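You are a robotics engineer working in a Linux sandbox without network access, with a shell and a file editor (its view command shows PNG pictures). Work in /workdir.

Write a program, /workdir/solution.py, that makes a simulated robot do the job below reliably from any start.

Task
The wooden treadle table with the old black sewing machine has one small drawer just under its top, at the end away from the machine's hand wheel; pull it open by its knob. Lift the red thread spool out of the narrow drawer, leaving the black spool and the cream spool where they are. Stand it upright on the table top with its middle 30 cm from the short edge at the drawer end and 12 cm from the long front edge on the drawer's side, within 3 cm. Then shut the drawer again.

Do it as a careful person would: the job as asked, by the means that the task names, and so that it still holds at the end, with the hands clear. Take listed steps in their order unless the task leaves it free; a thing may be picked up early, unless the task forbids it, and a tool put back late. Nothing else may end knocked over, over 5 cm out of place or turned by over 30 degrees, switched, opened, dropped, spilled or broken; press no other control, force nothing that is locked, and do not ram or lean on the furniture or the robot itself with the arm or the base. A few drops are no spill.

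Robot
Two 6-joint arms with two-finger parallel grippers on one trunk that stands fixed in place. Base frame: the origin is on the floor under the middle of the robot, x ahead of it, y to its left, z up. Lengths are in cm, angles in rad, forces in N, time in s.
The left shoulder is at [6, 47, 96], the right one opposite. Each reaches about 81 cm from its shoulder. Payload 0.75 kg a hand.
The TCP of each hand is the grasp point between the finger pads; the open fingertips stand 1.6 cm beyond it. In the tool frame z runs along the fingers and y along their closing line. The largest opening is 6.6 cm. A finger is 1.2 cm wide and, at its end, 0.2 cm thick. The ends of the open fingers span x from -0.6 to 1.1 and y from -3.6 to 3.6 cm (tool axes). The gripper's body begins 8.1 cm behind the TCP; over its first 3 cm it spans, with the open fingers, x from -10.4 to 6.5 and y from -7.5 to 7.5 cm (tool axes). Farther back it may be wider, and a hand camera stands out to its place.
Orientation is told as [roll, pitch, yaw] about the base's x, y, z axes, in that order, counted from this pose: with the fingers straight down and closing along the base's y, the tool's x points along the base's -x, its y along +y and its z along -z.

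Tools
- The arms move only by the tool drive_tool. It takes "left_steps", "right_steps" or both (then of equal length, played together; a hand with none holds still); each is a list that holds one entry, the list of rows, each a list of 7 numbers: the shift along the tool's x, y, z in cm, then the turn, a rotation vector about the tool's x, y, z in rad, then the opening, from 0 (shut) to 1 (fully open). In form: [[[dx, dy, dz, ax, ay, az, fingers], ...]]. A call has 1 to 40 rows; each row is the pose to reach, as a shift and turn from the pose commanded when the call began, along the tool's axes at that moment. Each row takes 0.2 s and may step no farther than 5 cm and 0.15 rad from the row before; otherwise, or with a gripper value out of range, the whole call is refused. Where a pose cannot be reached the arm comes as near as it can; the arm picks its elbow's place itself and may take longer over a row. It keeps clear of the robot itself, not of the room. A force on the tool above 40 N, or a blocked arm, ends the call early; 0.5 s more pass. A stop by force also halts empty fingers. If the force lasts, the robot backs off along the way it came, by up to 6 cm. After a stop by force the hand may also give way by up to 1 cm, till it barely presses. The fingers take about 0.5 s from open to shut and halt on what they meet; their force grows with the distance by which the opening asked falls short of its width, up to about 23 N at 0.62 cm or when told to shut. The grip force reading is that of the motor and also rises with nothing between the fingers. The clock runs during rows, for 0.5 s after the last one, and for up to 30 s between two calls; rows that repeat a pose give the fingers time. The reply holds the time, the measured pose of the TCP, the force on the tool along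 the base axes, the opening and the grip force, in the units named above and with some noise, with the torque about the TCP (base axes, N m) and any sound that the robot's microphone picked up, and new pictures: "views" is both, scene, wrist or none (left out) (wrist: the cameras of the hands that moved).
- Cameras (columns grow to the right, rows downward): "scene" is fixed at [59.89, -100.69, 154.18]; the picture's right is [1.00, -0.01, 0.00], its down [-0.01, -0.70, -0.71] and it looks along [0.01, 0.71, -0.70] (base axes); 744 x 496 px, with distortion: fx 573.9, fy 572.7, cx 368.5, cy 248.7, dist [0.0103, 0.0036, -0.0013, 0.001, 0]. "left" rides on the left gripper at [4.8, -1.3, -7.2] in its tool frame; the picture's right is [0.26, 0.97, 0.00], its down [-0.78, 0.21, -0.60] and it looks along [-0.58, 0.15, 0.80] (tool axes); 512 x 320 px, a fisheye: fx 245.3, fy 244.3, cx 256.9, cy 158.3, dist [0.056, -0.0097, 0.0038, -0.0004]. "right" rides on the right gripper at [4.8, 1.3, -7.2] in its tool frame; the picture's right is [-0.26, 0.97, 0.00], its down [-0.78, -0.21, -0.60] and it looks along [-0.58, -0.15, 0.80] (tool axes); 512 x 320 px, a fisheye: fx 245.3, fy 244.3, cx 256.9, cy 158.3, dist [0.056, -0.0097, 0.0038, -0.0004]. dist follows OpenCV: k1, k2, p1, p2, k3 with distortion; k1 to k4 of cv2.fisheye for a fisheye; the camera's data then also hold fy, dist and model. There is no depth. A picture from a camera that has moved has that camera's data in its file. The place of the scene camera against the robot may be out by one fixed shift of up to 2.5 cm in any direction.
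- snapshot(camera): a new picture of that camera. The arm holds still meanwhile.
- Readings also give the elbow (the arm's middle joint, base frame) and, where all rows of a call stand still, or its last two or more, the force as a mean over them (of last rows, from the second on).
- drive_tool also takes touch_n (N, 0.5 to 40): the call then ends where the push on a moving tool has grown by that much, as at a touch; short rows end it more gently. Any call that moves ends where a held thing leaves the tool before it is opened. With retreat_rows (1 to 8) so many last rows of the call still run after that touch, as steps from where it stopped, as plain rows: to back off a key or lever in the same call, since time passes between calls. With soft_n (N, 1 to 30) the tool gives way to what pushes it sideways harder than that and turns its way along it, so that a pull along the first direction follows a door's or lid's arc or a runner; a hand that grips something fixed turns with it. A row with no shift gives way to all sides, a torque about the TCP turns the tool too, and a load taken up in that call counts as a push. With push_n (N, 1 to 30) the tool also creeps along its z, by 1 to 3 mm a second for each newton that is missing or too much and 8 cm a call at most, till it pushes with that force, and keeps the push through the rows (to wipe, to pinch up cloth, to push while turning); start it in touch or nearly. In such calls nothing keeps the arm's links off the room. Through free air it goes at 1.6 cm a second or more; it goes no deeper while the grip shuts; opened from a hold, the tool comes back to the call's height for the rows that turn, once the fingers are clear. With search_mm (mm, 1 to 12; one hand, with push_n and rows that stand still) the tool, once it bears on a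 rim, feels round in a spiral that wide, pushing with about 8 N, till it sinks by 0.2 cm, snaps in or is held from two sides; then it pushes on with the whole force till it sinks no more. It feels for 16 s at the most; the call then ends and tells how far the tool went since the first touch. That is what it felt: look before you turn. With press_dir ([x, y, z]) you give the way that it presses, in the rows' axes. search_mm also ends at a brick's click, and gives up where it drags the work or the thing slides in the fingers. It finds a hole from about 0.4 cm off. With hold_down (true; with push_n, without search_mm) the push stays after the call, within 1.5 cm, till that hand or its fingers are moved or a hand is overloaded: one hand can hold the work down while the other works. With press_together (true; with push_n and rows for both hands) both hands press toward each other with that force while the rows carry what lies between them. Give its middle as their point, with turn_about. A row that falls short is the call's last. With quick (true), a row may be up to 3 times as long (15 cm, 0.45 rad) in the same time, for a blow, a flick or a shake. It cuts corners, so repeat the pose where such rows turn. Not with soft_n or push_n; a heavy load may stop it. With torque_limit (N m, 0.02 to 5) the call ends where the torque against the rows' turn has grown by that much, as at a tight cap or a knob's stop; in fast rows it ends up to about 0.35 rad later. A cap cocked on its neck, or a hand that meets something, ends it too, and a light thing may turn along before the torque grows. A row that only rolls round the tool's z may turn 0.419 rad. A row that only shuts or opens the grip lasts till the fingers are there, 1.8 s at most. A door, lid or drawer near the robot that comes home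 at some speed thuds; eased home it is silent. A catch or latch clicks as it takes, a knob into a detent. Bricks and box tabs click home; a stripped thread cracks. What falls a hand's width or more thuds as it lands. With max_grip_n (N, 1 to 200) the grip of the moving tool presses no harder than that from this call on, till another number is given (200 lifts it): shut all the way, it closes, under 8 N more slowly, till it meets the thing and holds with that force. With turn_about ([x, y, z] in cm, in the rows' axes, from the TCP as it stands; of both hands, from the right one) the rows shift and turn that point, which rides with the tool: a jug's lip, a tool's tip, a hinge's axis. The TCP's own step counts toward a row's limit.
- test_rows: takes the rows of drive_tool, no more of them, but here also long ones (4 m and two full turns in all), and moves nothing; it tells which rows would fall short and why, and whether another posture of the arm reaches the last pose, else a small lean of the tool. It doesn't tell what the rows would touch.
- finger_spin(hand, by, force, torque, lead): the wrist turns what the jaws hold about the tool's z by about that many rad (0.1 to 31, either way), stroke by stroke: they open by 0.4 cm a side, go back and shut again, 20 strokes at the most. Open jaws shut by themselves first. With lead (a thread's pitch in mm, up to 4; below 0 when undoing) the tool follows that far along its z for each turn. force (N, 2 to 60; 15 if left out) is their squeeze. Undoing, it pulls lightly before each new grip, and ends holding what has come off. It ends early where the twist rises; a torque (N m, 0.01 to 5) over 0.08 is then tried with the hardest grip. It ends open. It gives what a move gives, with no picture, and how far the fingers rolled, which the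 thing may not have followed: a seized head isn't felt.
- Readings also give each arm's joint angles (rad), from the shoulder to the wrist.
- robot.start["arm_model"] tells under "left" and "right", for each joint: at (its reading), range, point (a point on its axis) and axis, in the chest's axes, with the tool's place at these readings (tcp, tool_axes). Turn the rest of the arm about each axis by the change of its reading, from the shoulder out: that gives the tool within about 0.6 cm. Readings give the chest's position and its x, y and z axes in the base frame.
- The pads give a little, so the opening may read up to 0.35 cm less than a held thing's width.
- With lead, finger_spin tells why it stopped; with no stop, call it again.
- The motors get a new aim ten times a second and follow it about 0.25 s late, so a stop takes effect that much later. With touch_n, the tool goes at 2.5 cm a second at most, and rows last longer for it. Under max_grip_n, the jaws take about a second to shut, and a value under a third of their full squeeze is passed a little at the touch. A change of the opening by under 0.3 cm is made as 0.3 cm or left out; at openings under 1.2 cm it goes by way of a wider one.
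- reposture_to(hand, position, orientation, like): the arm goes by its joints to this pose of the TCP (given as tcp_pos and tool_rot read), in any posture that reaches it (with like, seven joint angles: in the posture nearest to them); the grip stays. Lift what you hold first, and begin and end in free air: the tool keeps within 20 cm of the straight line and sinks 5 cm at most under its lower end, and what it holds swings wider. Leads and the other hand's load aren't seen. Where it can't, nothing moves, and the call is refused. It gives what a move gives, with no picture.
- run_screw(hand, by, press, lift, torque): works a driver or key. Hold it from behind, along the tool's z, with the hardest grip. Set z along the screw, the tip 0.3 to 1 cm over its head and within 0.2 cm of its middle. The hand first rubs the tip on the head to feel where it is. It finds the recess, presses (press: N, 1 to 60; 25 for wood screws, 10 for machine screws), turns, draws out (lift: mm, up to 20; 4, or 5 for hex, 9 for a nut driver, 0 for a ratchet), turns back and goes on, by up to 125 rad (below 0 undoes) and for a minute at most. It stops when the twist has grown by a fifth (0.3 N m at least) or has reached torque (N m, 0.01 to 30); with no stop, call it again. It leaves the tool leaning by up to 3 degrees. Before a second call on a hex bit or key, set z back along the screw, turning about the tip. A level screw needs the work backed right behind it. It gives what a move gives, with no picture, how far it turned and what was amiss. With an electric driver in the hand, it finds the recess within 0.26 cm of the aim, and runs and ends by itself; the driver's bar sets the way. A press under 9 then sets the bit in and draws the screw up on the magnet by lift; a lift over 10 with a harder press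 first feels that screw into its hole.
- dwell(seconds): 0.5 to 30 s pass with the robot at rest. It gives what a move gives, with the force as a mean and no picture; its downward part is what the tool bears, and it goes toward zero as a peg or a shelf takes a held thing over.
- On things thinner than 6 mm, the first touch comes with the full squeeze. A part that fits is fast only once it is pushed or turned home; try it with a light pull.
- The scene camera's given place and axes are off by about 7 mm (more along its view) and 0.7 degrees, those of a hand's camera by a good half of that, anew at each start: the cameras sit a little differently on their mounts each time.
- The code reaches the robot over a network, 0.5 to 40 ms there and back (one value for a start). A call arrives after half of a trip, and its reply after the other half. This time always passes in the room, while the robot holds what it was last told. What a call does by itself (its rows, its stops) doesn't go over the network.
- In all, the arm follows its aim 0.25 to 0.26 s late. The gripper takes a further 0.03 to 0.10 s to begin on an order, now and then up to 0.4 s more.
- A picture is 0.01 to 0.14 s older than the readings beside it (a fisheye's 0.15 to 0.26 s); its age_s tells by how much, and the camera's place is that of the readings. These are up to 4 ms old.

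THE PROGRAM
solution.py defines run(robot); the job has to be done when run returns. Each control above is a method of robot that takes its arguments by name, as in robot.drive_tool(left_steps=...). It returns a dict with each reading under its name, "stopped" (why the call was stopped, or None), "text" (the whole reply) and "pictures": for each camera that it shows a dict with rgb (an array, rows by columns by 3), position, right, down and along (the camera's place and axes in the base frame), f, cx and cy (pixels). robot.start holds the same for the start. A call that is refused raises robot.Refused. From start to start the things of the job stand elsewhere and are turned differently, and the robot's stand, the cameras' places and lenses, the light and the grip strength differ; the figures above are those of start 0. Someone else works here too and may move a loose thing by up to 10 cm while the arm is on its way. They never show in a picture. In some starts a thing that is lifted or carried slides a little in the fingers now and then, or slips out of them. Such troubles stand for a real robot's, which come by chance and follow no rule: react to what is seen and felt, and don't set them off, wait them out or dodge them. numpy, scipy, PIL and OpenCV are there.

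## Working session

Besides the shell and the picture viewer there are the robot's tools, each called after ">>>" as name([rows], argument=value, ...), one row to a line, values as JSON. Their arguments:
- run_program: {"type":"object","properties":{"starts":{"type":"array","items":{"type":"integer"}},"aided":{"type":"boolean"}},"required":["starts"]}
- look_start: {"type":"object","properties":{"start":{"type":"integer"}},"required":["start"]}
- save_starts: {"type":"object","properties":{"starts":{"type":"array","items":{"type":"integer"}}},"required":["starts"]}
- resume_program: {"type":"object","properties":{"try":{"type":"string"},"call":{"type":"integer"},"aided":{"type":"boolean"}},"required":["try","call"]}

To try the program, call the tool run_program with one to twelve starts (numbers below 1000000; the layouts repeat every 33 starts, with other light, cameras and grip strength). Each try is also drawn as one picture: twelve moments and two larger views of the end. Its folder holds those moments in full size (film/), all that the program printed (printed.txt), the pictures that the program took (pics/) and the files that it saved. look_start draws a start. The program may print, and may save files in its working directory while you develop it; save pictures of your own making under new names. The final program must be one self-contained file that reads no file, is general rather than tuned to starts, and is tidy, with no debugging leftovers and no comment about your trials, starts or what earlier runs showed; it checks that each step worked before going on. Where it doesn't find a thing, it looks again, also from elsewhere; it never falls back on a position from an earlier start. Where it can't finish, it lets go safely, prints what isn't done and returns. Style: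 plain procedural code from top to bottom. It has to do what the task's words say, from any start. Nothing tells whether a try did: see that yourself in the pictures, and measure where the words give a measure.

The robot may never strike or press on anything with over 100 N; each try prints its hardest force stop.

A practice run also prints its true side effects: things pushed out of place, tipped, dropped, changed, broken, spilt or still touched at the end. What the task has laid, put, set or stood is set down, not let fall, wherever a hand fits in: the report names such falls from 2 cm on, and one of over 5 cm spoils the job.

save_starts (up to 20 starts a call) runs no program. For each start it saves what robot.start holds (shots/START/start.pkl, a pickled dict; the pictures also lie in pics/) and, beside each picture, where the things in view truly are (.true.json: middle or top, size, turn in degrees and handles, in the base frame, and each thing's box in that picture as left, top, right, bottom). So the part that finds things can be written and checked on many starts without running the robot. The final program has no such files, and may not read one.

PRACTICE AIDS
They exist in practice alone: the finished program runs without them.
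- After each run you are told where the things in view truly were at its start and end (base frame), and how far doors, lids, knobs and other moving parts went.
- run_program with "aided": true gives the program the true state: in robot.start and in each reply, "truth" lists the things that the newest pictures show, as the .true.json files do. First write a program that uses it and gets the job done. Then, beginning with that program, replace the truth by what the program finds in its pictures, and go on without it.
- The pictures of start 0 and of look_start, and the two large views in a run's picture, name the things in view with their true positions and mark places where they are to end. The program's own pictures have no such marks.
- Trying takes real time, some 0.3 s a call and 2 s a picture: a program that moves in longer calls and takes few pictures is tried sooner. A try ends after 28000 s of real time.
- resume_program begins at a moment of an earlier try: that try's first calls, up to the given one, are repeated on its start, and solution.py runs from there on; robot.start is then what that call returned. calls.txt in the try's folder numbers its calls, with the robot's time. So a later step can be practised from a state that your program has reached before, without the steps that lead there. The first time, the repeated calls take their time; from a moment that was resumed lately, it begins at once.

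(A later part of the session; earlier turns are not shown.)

```bash
cd /workdir; sed -n 320,369p src/e_move.py; sed -n 1,32p src/f_spool.py; cat src/d_spools.py
```

```text
                if merit[far] > best[0]:
                    best = merit[far], name, axes, stations[far], (pitch, roll, round(float(ease[far]), 2))
    note('slide plan', best[1], best[3], best[4])  # DEV
    return best[1:4]


def draw_knob(robot, world, arm, far, to_stop):
    """Slide the drawer by its held knob; the last bit goes in small steps, till it is there or meets its stop."""
    held, start = tool_pose(world, arm), world['pulled']
    way, length = np.sign(far - start), abs(far - start)
    aim, done, resting = 0.0, [-1.0, 0.0], False
    while done[-1] < length + (0.3 if to_stop else -0.3) and not resting:
        near = length - done[-1] < 1.8
        aim += 0.8 if aim == 0 else 0.3 if near else length - done[-1] - 1.2
        stopped = go(robot, world, arm, [shifted(held, [-way * aim, 0, 0])], 0.3 if near or aim < 1 else 0.8, 0)
        done.append(way * (held[0] - tool_pose(world, arm)[0])[0])
        note('  slid', aim, done[-1], arm['width'], arm['force'], (stopped or '')[:60])  # DEV
        halted = done[-1] - done[-3] < 0.25 or (done[-1] - done[-2] < 0.15 and done[-1] > length - 0.4)
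        resting = stopped or halted or arm['width'] < KNOB_RADIUS
    if arm['width'] < KNOB_RADIUS:
        set_pull(world, start + way * done[-1] / 2, 1 + done[-1] / 3)
    else:
        set_pull(world, start + way * done[-1], 0.4)
    relax(robot, arm)


def slide_drawer(robot, world, target):
    """One go at the knob toward the target."""
    name = plan_slide(world, target, HANDS)[0]
    arm = use_arm(robot, world, name)
    _, axes, far = plan_slide(world, target, [name])
    arm['opening'] = FULL_OPENING
    if not approach(robot, world, arm, knob_stand(axes, world['pulled']))['fits']:
        take_bearings(robot, world, arm)
        return
    arm['opening'] = 4.6
    grip = knob_pose(axes, world['pulled'])
    go(robot, world, arm, [shifted(grip, 0.25 * (knob_stand(axes, world['pulled'])[0] - grip[0]))], 1.0)
    settle(robot, world, arm, grip, 0.25)
    note('at knob', difference(tool_pose(world, arm), grip))  # DEV
    set_fingers(robot, arm, 0.0)
    note('knob', arm['width'], difference(tool_pose(world, arm), grip))  # DEV
    if abs(arm['width'] - 2 * KNOB_RADIUS) < 0.7:
        draw_knob(robot, world, arm, far, far == target)
    set_fingers(robot, arm, 4.6)
    go(robot, world, arm, [knob_stand(axes, world['pulled'])], 1.5)
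    set_fingers(robot, arm, FULL_OPENING)
    look(robot, world, arm)


# ---------------------------------------------------------------- looking for the red spool

def gather_views(robot, world, arm, vantages):
    return [view for view in (look_from(robot, world, arm, *vantage) for vantage in vantages) if view]


def survey_drawer(robot, world, arm, aside):
    """Look into the drawer from three sides and note the spools in it. Returns the red one, or None."""
    def stretch(first, last):
        return [(u, DRAWER_V + v, w) for u in np.linspace(first, last, 5) for v in (-3, 0, 3) for w in (-8.5, -4.3)]

    front, top_edge = DRAWER_FRONT + 1 - world['pulled'], [(0, -5, 0), (0, -18, 0)]
    views = gather_views(robot, world, arm, [((-9, DRAWER_V - 3 * aside, 13), stretch(front, -3) + top_edge),
                                             ((-18, DRAWER_V + 3 * aside, 12), stretch(front + 2, 1) + top_edge),
                                             ((-13, DRAWER_V + 1.5 * (aside - 1), 3.5), stretch(-7, 7))])
    if not views:
        return None
    found = sorted(find_standing(world, views), key=lambda fit: fit[2])
    world['others'] = [fit[0] for fit in sorted(found, key=lambda fit: -fit[1]) if not is_red(fit)][:2]
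    fits = found[-1:] + [find_red_on(world, views, drawer_grid(world, DRAWER_FLOOR, 0.5), world['others'])]
    red = max(fits, key=lambda fit: fit[1] * is_red(fit))
    note('red in drawer', *[np.r_[s[0], s[1], a, b] for s, a, b in fits])  # DEV
    return red[0] if is_red(red) else None


def survey_top(robot, world, arm, aside):
    """Look over the table's top from two sides. Returns the red spool, or None."""
    sights = [(0, 0, 0), (0, -15, 0), (0, -30, 0), (12, 0, 0), (6, -18, 2), (12, -12, 2), (12, -24, 2), (*GOAL, 2), (14, -36, 2)]
    views = gather_views(robot, world, arm, [((-7, -18 - 4 * aside, 17), sights), ((-7 + 3 * aside, -9, 19), sights)])
    if not views:
        return None
    red = find_red_on(world, views, level_grid((1.5, -50), (22, -1.5), 0.0, 0.5), [])
# ---------------------------------------------------------------- finding the spools

def arc(radius, level, count, spread=np.pi):
    """Points on a spool, each with its outward side, in the axes: toward the camera, across, along the spool."""
    angles = (np.arange(count) + 0.5) * 2 * spread / count - spread
    outward = np.c_[np.cos(angles), np.sin(angles), np.zeros(count)]
    return np.c_[radius * outward + level * UP, outward]


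SPOOL_RIMS = np.vstack([arc(SPOOL_RADIUS, 2.5, 20), arc(SPOOL_RADIUS, 2.1, 6, 1.0),
                        arc(THREAD_RADIUS, -2.1, 6, 1.0), arc(SPOOL_RADIUS, -2.5, 6, 1.2)])
SPOOL_HOLE = np.vstack([arc(0.12, 2.5, 3), arc(0.55, 2.5, 6)])
SPOOL_THREAD = np.vstack([arc(THREAD_RADIUS, level, 3, 1.1) for level in (-1.85, -1.4, -0.5, 0.5, 1.2, 1.6)])
SPOOL_WOOD = np.vstack([arc(SPOOL_RADIUS, 2.3, 3, 1.1), arc(SPOOL_RADIUS, -2.3, 3, 1.1), arc(1.0, 2.5, 3)])


def spool_signs(world, view, middles, axes, known, reach):
    """For each of these places: how well the view shows a spool's outline there, and how much red thread."""
    eye = view['eye']
    offset = eye[0] - middles
    axes = axes * np.sign((offset * axes).sum(1, keepdims=True))
    across = unit(np.cross(axes, offset))
    frames = np.stack([np.cross(across, axes), across, axes], 1)
    aside, above = (frames[:, 0] * offset).sum(1)[:, None], (axes * offset).sum(1)[:, None]
    lean = np.minimum(THREAD_RADIUS / aside, 0.95) * np.ones(12)
    outward = np.stack([lean, np.sqrt(1 - lean**2) * np.repeat([-1, 1], 6), 0 * lean], -1)
    sides = np.concatenate([THREAD_RADIUS * outward + np.tile(np.linspace(-1.8, 1.8, 6), 2)[:, None] * UP, outward], -1)

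    def shown(local):
        points = middles[:, None] + local[..., :3] @ frames
        uv = pixels(view, eye, points)
        share = (2.5 - local[..., 2]) / np.maximum(above - local[..., 2], 1e-3)
        shaded = np.hypot(local[..., 0] + share * (aside - local[..., 0]), local[..., 1] * (1 - share)) < SPOOL_RADIUS + 0.1
        shaded = np.where(local[..., 2] < 2, shaded, above < 3)
        return points, uv, clear_in(view, uv) & ~hidden(world, eye[0], points, known, 0.15) & ~shaded

    outline = 0.0
    for local, tangents in ((SPOOL_RIMS, np.cross(UP, SPOOL_RIMS[:, 3:]) @ frames), (sides, axes[:, None])):
        points, uv, seen = shown(local)
        tangent = reach * unit(pixels(view, eye, points + 0.05 * tangents) - uv)
        normal = tangent[..., ::-1] * [1, -1]
        crosswise, lengthwise = [np.linalg.norm(sample(view['tones'], uv + step) - sample(view['tones'], uv - step), axis=-1)
                                 for step in (normal, tangent)]
        outline += (seen * ((crosswise - lengthwise) / (crosswise + lengthwise + 8) - 0.15)).sum(1)
    _, uv, seen = shown(SPOOL_HOLE)
    light = sample(view['tones'], uv)[..., 0]
    dark = np.sort(light[:, 3:], 1)[:, 1] / light[:, :3].mean(1)
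    outline += seen.all(1) * (8 * ramp(dark, 1.0, 1.5) - 1)
    thread = 0.0
    for local, weight in ((SPOOL_THREAD, 1), (SPOOL_WOOD, -1)):
        _, uv, seen = shown(local)
        thread += weight * (seen * (ramp(sample(view['red'], uv), 0.03, 0.22) - 0.15)).sum(1)
    return outline, thread


def best_spool(world, views, middles, axes, known, reach):
    """The likeliest of these places, its score, and the part of that which red thread gives."""
    axes = np.broadcast_to(axes, middles.shape)
    outline, thread = np.sum([spool_signs(world, view, middles, axes, known, reach) for view in views], axis=0)
    score = outline + 0.7 * thread
    for middle, _ in known:
        score[np.linalg.norm(middles - middle, axis=1) < 2.8] = -99
    best = np.argmax(score)
    return (middles[best], axes[best]), score[best], thread[best]


def level_grid(low, high, level, step):
    ticks = [np.arange(a, b + 1e-6, step) for a, b in zip(low, high)]
    return np.stack(np.meshgrid(*ticks, [level]), -1).reshape(-1, 3)


def drawer_grid(world, level, step):
    room = WALL_INNER - SPOOL_RADIUS + 0.2
    return level_grid((DRAWER_FRONT + 1.3 - world['pulled'], DRAWER_V - room),
                      (DRAWER_BACK - 1.3 - world['pulled'], DRAWER_V + room), level, step)


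def refine_spool(world, views, spool, known, span=0.3):
    for span, step, reach in ((span, 0.1, 3.0), (0.12, 0.03, 1.5)):
        middles = level_grid(spool[0][:2] - span, spool[0][:2] + span, spool[0][2], step)
        axes = [spool[1]] if upright(spool[1]) else turn(np.linspace(-step, step, 5)[:, None] * UP) @ spool[1]
        fit = max((best_spool(world, views, middles, axis, known, reach) for axis in axes), key=lambda fit: fit[1])
        spool = fit[0]
    return fit


def find_standing(world, views):
    """The spools that stand in the drawer, each with its score and how red it is."""
    found, grid = [], drawer_grid(world, STANDING_LEVEL, 0.25)
    for _ in range(3):
        known = [spool for spool, _, _ in found]
        spool, score, _ = best_spool(world, views, grid, UP, known, 3.5)
        if score > 6:
            found.append(refine_spool(world, views, spool, known))
    note('standing', *[np.r_[s[0][:2], a, b] for s, a, b in found])  # DEV
    return found


def find_red_on(world, views, grid, known):
    """The red spool, standing or lying where the views are reddest over this grid on a surface."""
    points, redness = grid[None] + SPOOL_RADIUS * UP, 0.0
    for view in views:
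        uv = pixels(view, view['eye'], points)
        patches = cv2.blur(ramp(view['red'], 0.18, 0.33), (13, 13))
        redness += sample(patches, uv) * clear_in(view, uv) * ~hidden(world, view['eye'][0], points, known)
    place, fits = grid[np.argmax(redness)], []
    for axis in (UP, *level_way(np.arange(0.0, 180, 12))):
        middles = level_grid(place[:2] - 3.3, place[:2] + 3.3, place[2] + half_height(axis), 0.3)
        fits.append(best_spool(world, views, middles, axis, known, 3.5))
    return refine_spool(world, views, max(fits, key=lambda fit: fit[1])[0], known)


def is_red(fit):
    return fit[1] > 15 and fit[2] > 4
```

```bash
cd /workdir; cat src/d_see.py; cat ed.py nt.sh ln.sh lib2.py; cat r7.py; cat e9.py case.py
```

```text
# ---------------------------------------------------------------- seeing

WARM, LIGHT = 0, 1
FIXED, ON_DRAWER = 0, 1


def find_table(pic):
    """The table's pose from the wooden top in the scene picture, or None."""
    rgb = cv2.GaussianBlur(pic['rgb'].astype(np.float32), (0, 0), 1.0)
    tint = (rgb[..., 0] - rgb[..., 2]) / (rgb.sum(2) + 10)
    bright = ramp(rgb.max(2), 70, 110)
    wood = ramp(tint - np.percentile(tint[bright > 0.9], 30), 0.07, 0.13)
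    classes = np.dstack([wood * bright, (1 - wood) * ramp(rgb.max(2), 100, 140)]).astype(np.float32)
    grid = np.stack(np.meshgrid(np.arange(-30.0, 170), np.arange(-150.0, 150), [TABLE_HEIGHT], indexing='ij'), -1)
    uv = pixels(pic, camera_pose(pic), grid[:, :, 0])
    wood, floor = np.moveaxis(sample(classes, uv) * in_picture(pic, uv)[..., None], -1, 0)
    around = np.stack(np.meshgrid(np.arange(-52.0, 53), np.arange(-52.0, 53), indexing='ij'), -1)
    best_score, best = 0.2 * TABLE_DEPTH * TABLE_LENGTH, None
    for heading in np.radians(np.arange(-100, 101, 2.0)):
        axes = turn(heading * UP)
        u, v = np.moveaxis(around @ axes[:2, :2], -1, 0)
        beyond = np.maximum(abs(u) - TABLE_DEPTH / 2, abs(v) - TABLE_LENGTH / 2)
        top = 1 - ramp(beyond, -1, 0)
        bare = (1 - top) * (beyond < 5) + ((u > 2) & (u < 16) & (abs(v) < 17))
        score = cv2.filter2D(wood, -1, (top - 2 * bare).astype(np.float32), borderType=cv2.BORDER_CONSTANT)
        score -= cv2.filter2D(floor, -1, (2 * top).astype(np.float32), borderType=cv2.BORDER_CONSTANT)
        i, j = np.unravel_index(np.argmax(score), score.shape)
        if score[i, j] > best_score:
            best_score = score[i, j]
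            best = grid[i, j, 0] + axes @ [-TABLE_DEPTH / 2, TABLE_LENGTH / 2, 0], axes
    return best


def new_view(pic):
    """A picture with the colour channels in which things are sought."""
    rgb = cv2.GaussianBlur(pic['rgb'].astype(np.float32), (0, 0), 0.6)
    red, green, blue = np.moveaxis(rgb, -1, 0)
    return dict(pic, channels=np.dstack([1.1 * (green - blue), 8 * np.sqrt(green + 4)]), tones=8 * np.sqrt(rgb + 4),
                red=(red - 2 * green + blue) / (red + green + 16), covered=np.zeros(red.shape, np.float32))


def cover_fingers(view, mount, width):
    for side in (-1, 1):
        uv = pixels(view, mount, (FINGER + [0, width / 2, 0]) * [1, side, 1])
        cv2.fillConvexPoly(view['covered'], cv2.convexHull(uv.astype(np.int32)), 1.0)
    view['covered'] = cv2.dilate(view['covered'], np.ones((11, 11), np.uint8))


def edge(points, tangents, higher, channel, rides=FIXED):
    """Rows of edge points: place, tangent, the side on which the channel is higher, channel, carrier."""
    ones = np.ones((len(points), 1))
    return np.hstack([points, ones * unit(tangents), ones * higher, ones * channel, ones * rides])


def straight(start, end, count, *rest):
    return edge(np.linspace(start, end, count), np.subtract(end, start), *rest)


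def box_outline(box, eye, counts, inside, channel):
    rows = []
    for a in np.flatnonzero(counts):
        b, c = [i for i in range(3) if i != a]
        for i, j in ((0, 0), (0, 1), (1, 0), (1, 1)):
            if ((eye[b] - box[i, b]) * (2 * i - 1) > 0) != ((eye[c] - box[j, c]) * (2 * j - 1) > 0):
                ends, inward = box.copy(), np.zeros(3)
                ends[:, a] += [0.5, -0.5]
                ends[:, b], ends[:, c], inward[b], inward[c] = box[i, b], box[j, c], 1 - 2 * i, 1 - 2 * j
                rows.append(straight(*ends, counts[a], inside * inward, channel, ON_DRAWER))
    return rows


def knob_outline(pulled, eye):
    """The part of the knob's outline that has the dark panel behind it."""
    middle, rounding = KNOB - [pulled, 0, 0], 0.4
    toward = unit(eye - middle)
    across = unit(np.cross(toward, (0, 1, 0)))
    angles = np.linspace(0, 2 * np.pi, 20, endpoint=False)[:, None]
    outward = np.cos(angles) * across + np.sin(angles) * np.cross(toward, across)
    normal = unit(outward + toward * KNOB_RADIUS / np.linalg.norm(eye - middle))
    points = middle + rounding * normal + (KNOB_RADIUS - rounding) * unit(normal * [0, 1, 1])
    points[:, 0] += (0.5 - rounding) * np.sign(normal[:, 0])
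    behind = eye + (points - eye) * (PANEL[0, 0] - pulled - eye[0]) / (points[:, :1] - eye[0])
    backed = (box_gap(behind, PANEL - [pulled, 0, 0]) < 0.01) & (eye[0] < middle[0] - 2)
    return edge(points, np.cross(toward, outward), -outward, LIGHT, ON_DRAWER)[backed]


def table_edges(pulled, eye):
    a, depth, length = VENEER_INSET, TABLE_DEPTH, TABLE_LENGTH
    panel = np.vstack(box_outline(PANEL - [pulled, 0, 0], eye, (0, 14, 8), -1, LIGHT))
    # The panel's top edge has a glint; it is clear only with the open drawer behind it.
    rows = [knob_outline(pulled, eye), panel[(panel[:, 2] < PANEL[1, 2]) | (eye[2] > 1 and pulled > 6)]]
    if eye[2] > 0.6:
        rows += [straight((a, -1.5, 0), (a, -25, 0), 24, (1, 0, 0), WARM),
                 straight((a, -27, 0), (a, 2 - length, 0), 20, (1, 0, 0), WARM),
                 straight((1.5, -a, 0), (depth - 2, -a, 0), 28, (0, -1, 0), WARM),
                 straight((depth - a, -1.5, 0), (depth - a, -20, 0), 10, (-1, 0, 0), WARM),
                 straight((2, a - length, 0), (depth - 2, a - length, 0), 14, (0, 1, 0), WARM)]
    if eye[0] < -1:
        rows.append(straight((0.44, -1, -1.75), (0.44, -4.5, -1.75), 6, -UP, LIGHT))
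    if pulled > 4:
        box = np.array([[PANEL[1, 0] - pulled, DRAWER_V - WALL_OUTER, WALL_BOTTOM],
                        [2.0, DRAWER_V + WALL_OUTER, WALL_TOP]])
        rows += box_outline(box, eye, (int(pulled), 0, 0), 1, WARM)
    return np.vstack(rows)


def hidden(world, eye, points, spools, margin=0.0):
    """Which points the furniture or these spools hide; the margin is added round the top."""
    ray = points - eye
    ray[abs(ray) < 1e-9] = 1e-9
    near = 1 - 0.3 / np.linalg.norm(ray, axis=-1)
    result = np.zeros(points.shape[:-1], bool)
    for box in (TOP + [[-margin], [margin]], MACHINE, *drawer_boxes(world['pulled'])):
        a, b = (box[0] + 0.12 - eye) / ray, (box[1] - 0.12 - eye) / ray
        enter, leave = np.minimum(a, b).max(-1), np.maximum(a, b).min(-1)
        result |= (enter < leave) & (leave > 0) & (enter < near)
    for middle, axis in spools:
        start, along = (eye - middle) @ axis, ray @ axis + 1e-9
        offset, across = eye - middle - start * axis, ray - along[..., None] * axis
        square = (across**2).sum(-1) + 1e-9
        closest = -(across @ offset) / square
        half = np.sqrt(np.maximum(closest**2 - (offset @ offset - (SPOOL_RADIUS + 0.1)**2) / square, 0))
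        a, b = (-SPOOL_HEIGHT / 2 - start) / along, (SPOOL_HEIGHT / 2 - start) / along
        enter = np.maximum(closest - half, np.minimum(a, b))
        result |= (enter < np.minimum(closest + half, np.maximum(a, b))) & (enter > 0) & (enter < near)
    return result


def clear_in(view, uv):
    return in_picture(view, uv, 5) & (sample(view['covered'], uv) < 0.1)


def edge_normals(view, eye, edges):
    uv = pixels(view, eye, edges[..., :3])
    normal = unit(pixels(view, eye, edges[..., :3] + 0.05 * edges[..., 3:6]) - uv)[..., ::-1] * [1, -1]
    higher = pixels(view, eye, edges[..., :3] + 0.05 * edges[..., 6:9]) - uv
    return uv, normal * np.sign((normal * higher).sum(-1, keepdims=True))


def seek_edges(view, uv, normal, channel, reach):
    """Offset along each normal to the best rise of its channel, and the height of that rise."""
    steps = np.arange(-reach - 2, reach + 2.01, 0.5)
    line = uv[:, None] + steps[:, None] * normal[:, None]
    beside = 1.2 * normal[:, None, ::-1] * [1, -1]
    index = np.arange(len(uv))
    profile = sum(sample(view['channels'], line + k * beside) for k in (-1, 0, 1))[index, :, channel.astype(int)] / 3
    rise, steps = profile[:, 6:] - profile[:, :-6], steps[3:-3]
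    best = 1 + np.argmax((rise * np.exp(-0.5 * (steps / reach)**2))[:, 1:-1], 1)
    for _ in range(2):
        here = rise[index, best]
        best = np.clip(best + (rise[index, best + 1] > here) - (rise[index, best - 1] > here), 1, len(steps) - 2)
    a, b, c = rise[index, best - 1], rise[index, best], rise[index, best + 1]
    return steps[best] + 0.25 * np.clip((a - c) / np.minimum(a - 2 * b + c, -1e-6), -2, 2), b


def fit_edges(view, eye, edges, doubt, start, reaches):
    """Fit the camera's pose (six figures) and the drawer's pull to the edges.

    The changes are doubt @ z, where z is expected within one of zero.
    Returns z, how many points lie on an edge of the picture, and the covariance of z.
    """
    def placed(z):
        x, rows = doubt @ z, edges.copy()
        rows[edges[:, 10] == ON_DRAWER, 0] -= x[6]
        return nudge(eye, x), rows

    def project(z):
        pose, rows = placed(z)
        return pixels(view, pose, rows[:, :3])

    z = start
    for reach in reaches:
        uv, normal = edge_normals(view, *placed(z))
        offset, rise = seek_edges(view, uv, normal, edges[:, 9], reach)
        trust = ramp(rise, 4, 16) * clear_in(view, uv)
        slopes = np.array([((project(z + 1e-3 * e) - uv) * normal).sum(1) / 1e-3 for e in np.eye(7)]).T
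        noise, step = max(1.0, reach / 5), np.zeros(7)
        for width in (4, 2, 1, 1, 1):
            miss = (offset - slopes @ step) / noise
            weight = trust / (1 + (miss / width)**2) / (1.5 * noise)**2
            system = slopes.T @ (slopes * weight[:, None]) + np.eye(7)
            step = np.linalg.solve(system, slopes.T @ (weight * offset) - z)
        z = z + step
    return z, (trust * (abs(miss) < 1.5)).sum(), np.linalg.inv(system)


def fit_view(world, view, eye, covariance, tries):
    """The best fit from several starting guesses: the changes, the share of edges matched, the covariance."""
    rng, doubt = np.random.default_rng(0), np.linalg.cholesky(covariance)

    def edges_from(position):
        rows = table_edges(world['pulled'], position)
        return rows[~hidden(world, position, rows[:, :3], world['others'] + ([world['red']] if world['red'] else []))]

    edges, fits = edges_from(eye[0]), []
    for i in range(tries):
        start = rng.normal(size=7) * (i > 1)
        z, matched, _ = fit_edges(view, eye, edges, doubt, start, (24, 14, 8, 4, 3) if i % 2 else (10, 5, 3))
        fits.append((matched - z @ z / 2, i, z))
    z = max(fits)[2]
    edges = edges_from(eye[0] + (doubt @ z)[:3])
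    z, matched, spread = fit_edges(view, eye, edges, doubt, z, (5, 3, 3))
    showing = clear_in(view, pixels(view, nudge(eye, doubt @ z), edges[:, :3])).sum()
    return doubt @ z, matched / max(showing, 30), doubt @ spread @ doubt.T


def fit_mount(view, mount):
    """The camera's pose on the hand, from the outline of the fully open fingertips."""
    rows = []
    for side in (-1, 1):
        a, b = np.array([-0.155, side * 3.287, 1.6]), np.array([0.779, side * 3.287, 1.6])
        c = b + [0, side * 0.294, 0]
        inner, outer = np.array([-0.353, side * 0.095, -1]), np.array([0.217, side * 0.38, -1])
        rows += [straight(a + 0.2 * (b - a), a + 0.8 * (b - a), 6, (0, -side / 2, 1), LIGHT),
                 straight(a + 0.3 * inner, a + 3 * inner, 12, (-1, -side, 0), LIGHT),
                 straight(c + 0.3 * outer, c + 3 * outer, 12, (1, side, 1), LIGHT)]
    edges = np.vstack(rows)
    uv, normal = edge_normals(view, mount, edges)
    shifts = np.stack(np.meshgrid(np.arange(-32.0, 33, 2), np.arange(-32.0, 33, 2)), -1).reshape(-1, 1, 2)
    light = view['channels'][..., LIGHT].copy()
    contrast = sample(light, uv + shifts + 4 * normal) - sample(light, uv + shifts - 4 * normal)
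    shift = shifts[np.argmax(np.clip(contrast, -10, 25).sum(1)), 0]
    doubt, start = np.array([0.4] * 3 + [0.004] * 3 + [1e-3]), np.zeros(7)
    start[:3] = -mount[1][:, :2] @ shift * np.linalg.norm(FINGERTIP - mount[0]) / view['f']
    z = fit_edges(view, mount, edges, np.diag(doubt), start / doubt, (8, 5, 3, 3))[0]
    return nudge(mount, doubt * z)


def sub(f,a,b):
    f='/workdir/src/'+f+'.py'; s=open(f).read(); assert s.count(a)==1,(f,a,s.count(a)); open(f,'w').write(s.replace(a,b))
def swap(f,name,new):
    import re
    f='/workdir/src/'+f+'.py'; s=open(f).read(); m=re.search(r'^def '+name+r'\(.*?\n\n\n',s,re.S|re.M); assert m,name
    open(f,'w').write(s[:m.start()]+(new.strip('\n')+'\n\n\n' if new else '')+s[m.end():])
#!/bin/bash
# usage: nt.sh run [pattern]
grep -E "${2:-standing|red |pinch|stand plan|in hand|carried|TRUE|STOP|SHORT|Trace|Error|slide plan|coax}" runs/$1/notes.txt | cut -c1-${3:-190}
#!/bin/bash
d=$(ls -d runs/* | tail -1); grep -vE "${1:-zzz}" $d/notes.txt | sed -E 's/\] \[-?[0-9.]+, -?[0-9.]+, -6.8, 0.0, -?[0-9.]+\] tip/] tip/' | cut -c1-${2:-130}
from lib import *
def note(*a): pass
def keep(**k): pass
exec(open('/workdir/src/e_move.py').read())
import os
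for _f in ('f_spool','f_stroke','g_job'):
    if os.path.exists(f'/workdir/src/{_f}.py'): exec(open(f'/workdir/src/{_f}.py').read())
def fake_world(i,pulled=0.0):
    T=start_frame(i); st=np.zeros(17); st[:3]=T[0]; st[3]=turn_of(T[1])[2]; st[4]=pulled
    arms={n:dict(name=n,rest=np.zeros(6),opening=6.6,lag=USUAL_LAG.copy(),mount=(np.array([4.8,1.3*(1 if n=='right' else -1),-7.2]),np.array([[.26*(-1 if n=='right' else 1),.97,0],[-.78,.21*(-1 if n=='right' else 1),-.6],[-.58,.15*(-1 if n=='right' else 1),.8]]).T)) for n in HANDS}
    return dict(pulled=pulled,others=[],red=None,working=None,state=st,covariance=np.diag(FIRST_DOUBT**2),arms=arms)
from lib2 import *
S=pickle.load(open('survey.pkl','rb'))
import lib2
def pr(*a): print(*[np.round(x,2) if not isinstance(x,str) else x for x in a])
lib2.note=pr
for i in map(int,sys.argv[1:]):
    w=fake_world(i,22.5); w['others']=[(p-[.28,0,0],UP) for p in S[i]['spools'][1:]]; red=(S[i]['spools'][0]-[.28,0,0],UP)
    for n in HANDS:
        t=time.time(); v,room,row=plan_pinch(w,w['arms'][n],red); print(i,n,round(v,2),round(room,2),'%.1fs'%(time.time()-t))
def run(robot):
    world = dev_resume(*CASE)
    for _ in range(ARGS):
        plans = {name: plan_stroke(world, arm) for name, arm in world['arms'].items()}
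        name = max(plans, key=lambda name: plans[name][0]); note('coax choice', name, plans[name][0], plans[name][3])
        stroke(robot, world, use_arm(robot, world, name), *plans[name][2:])
        find_red(robot, world)
CASE=('021_start12',70); ARGS=3
```

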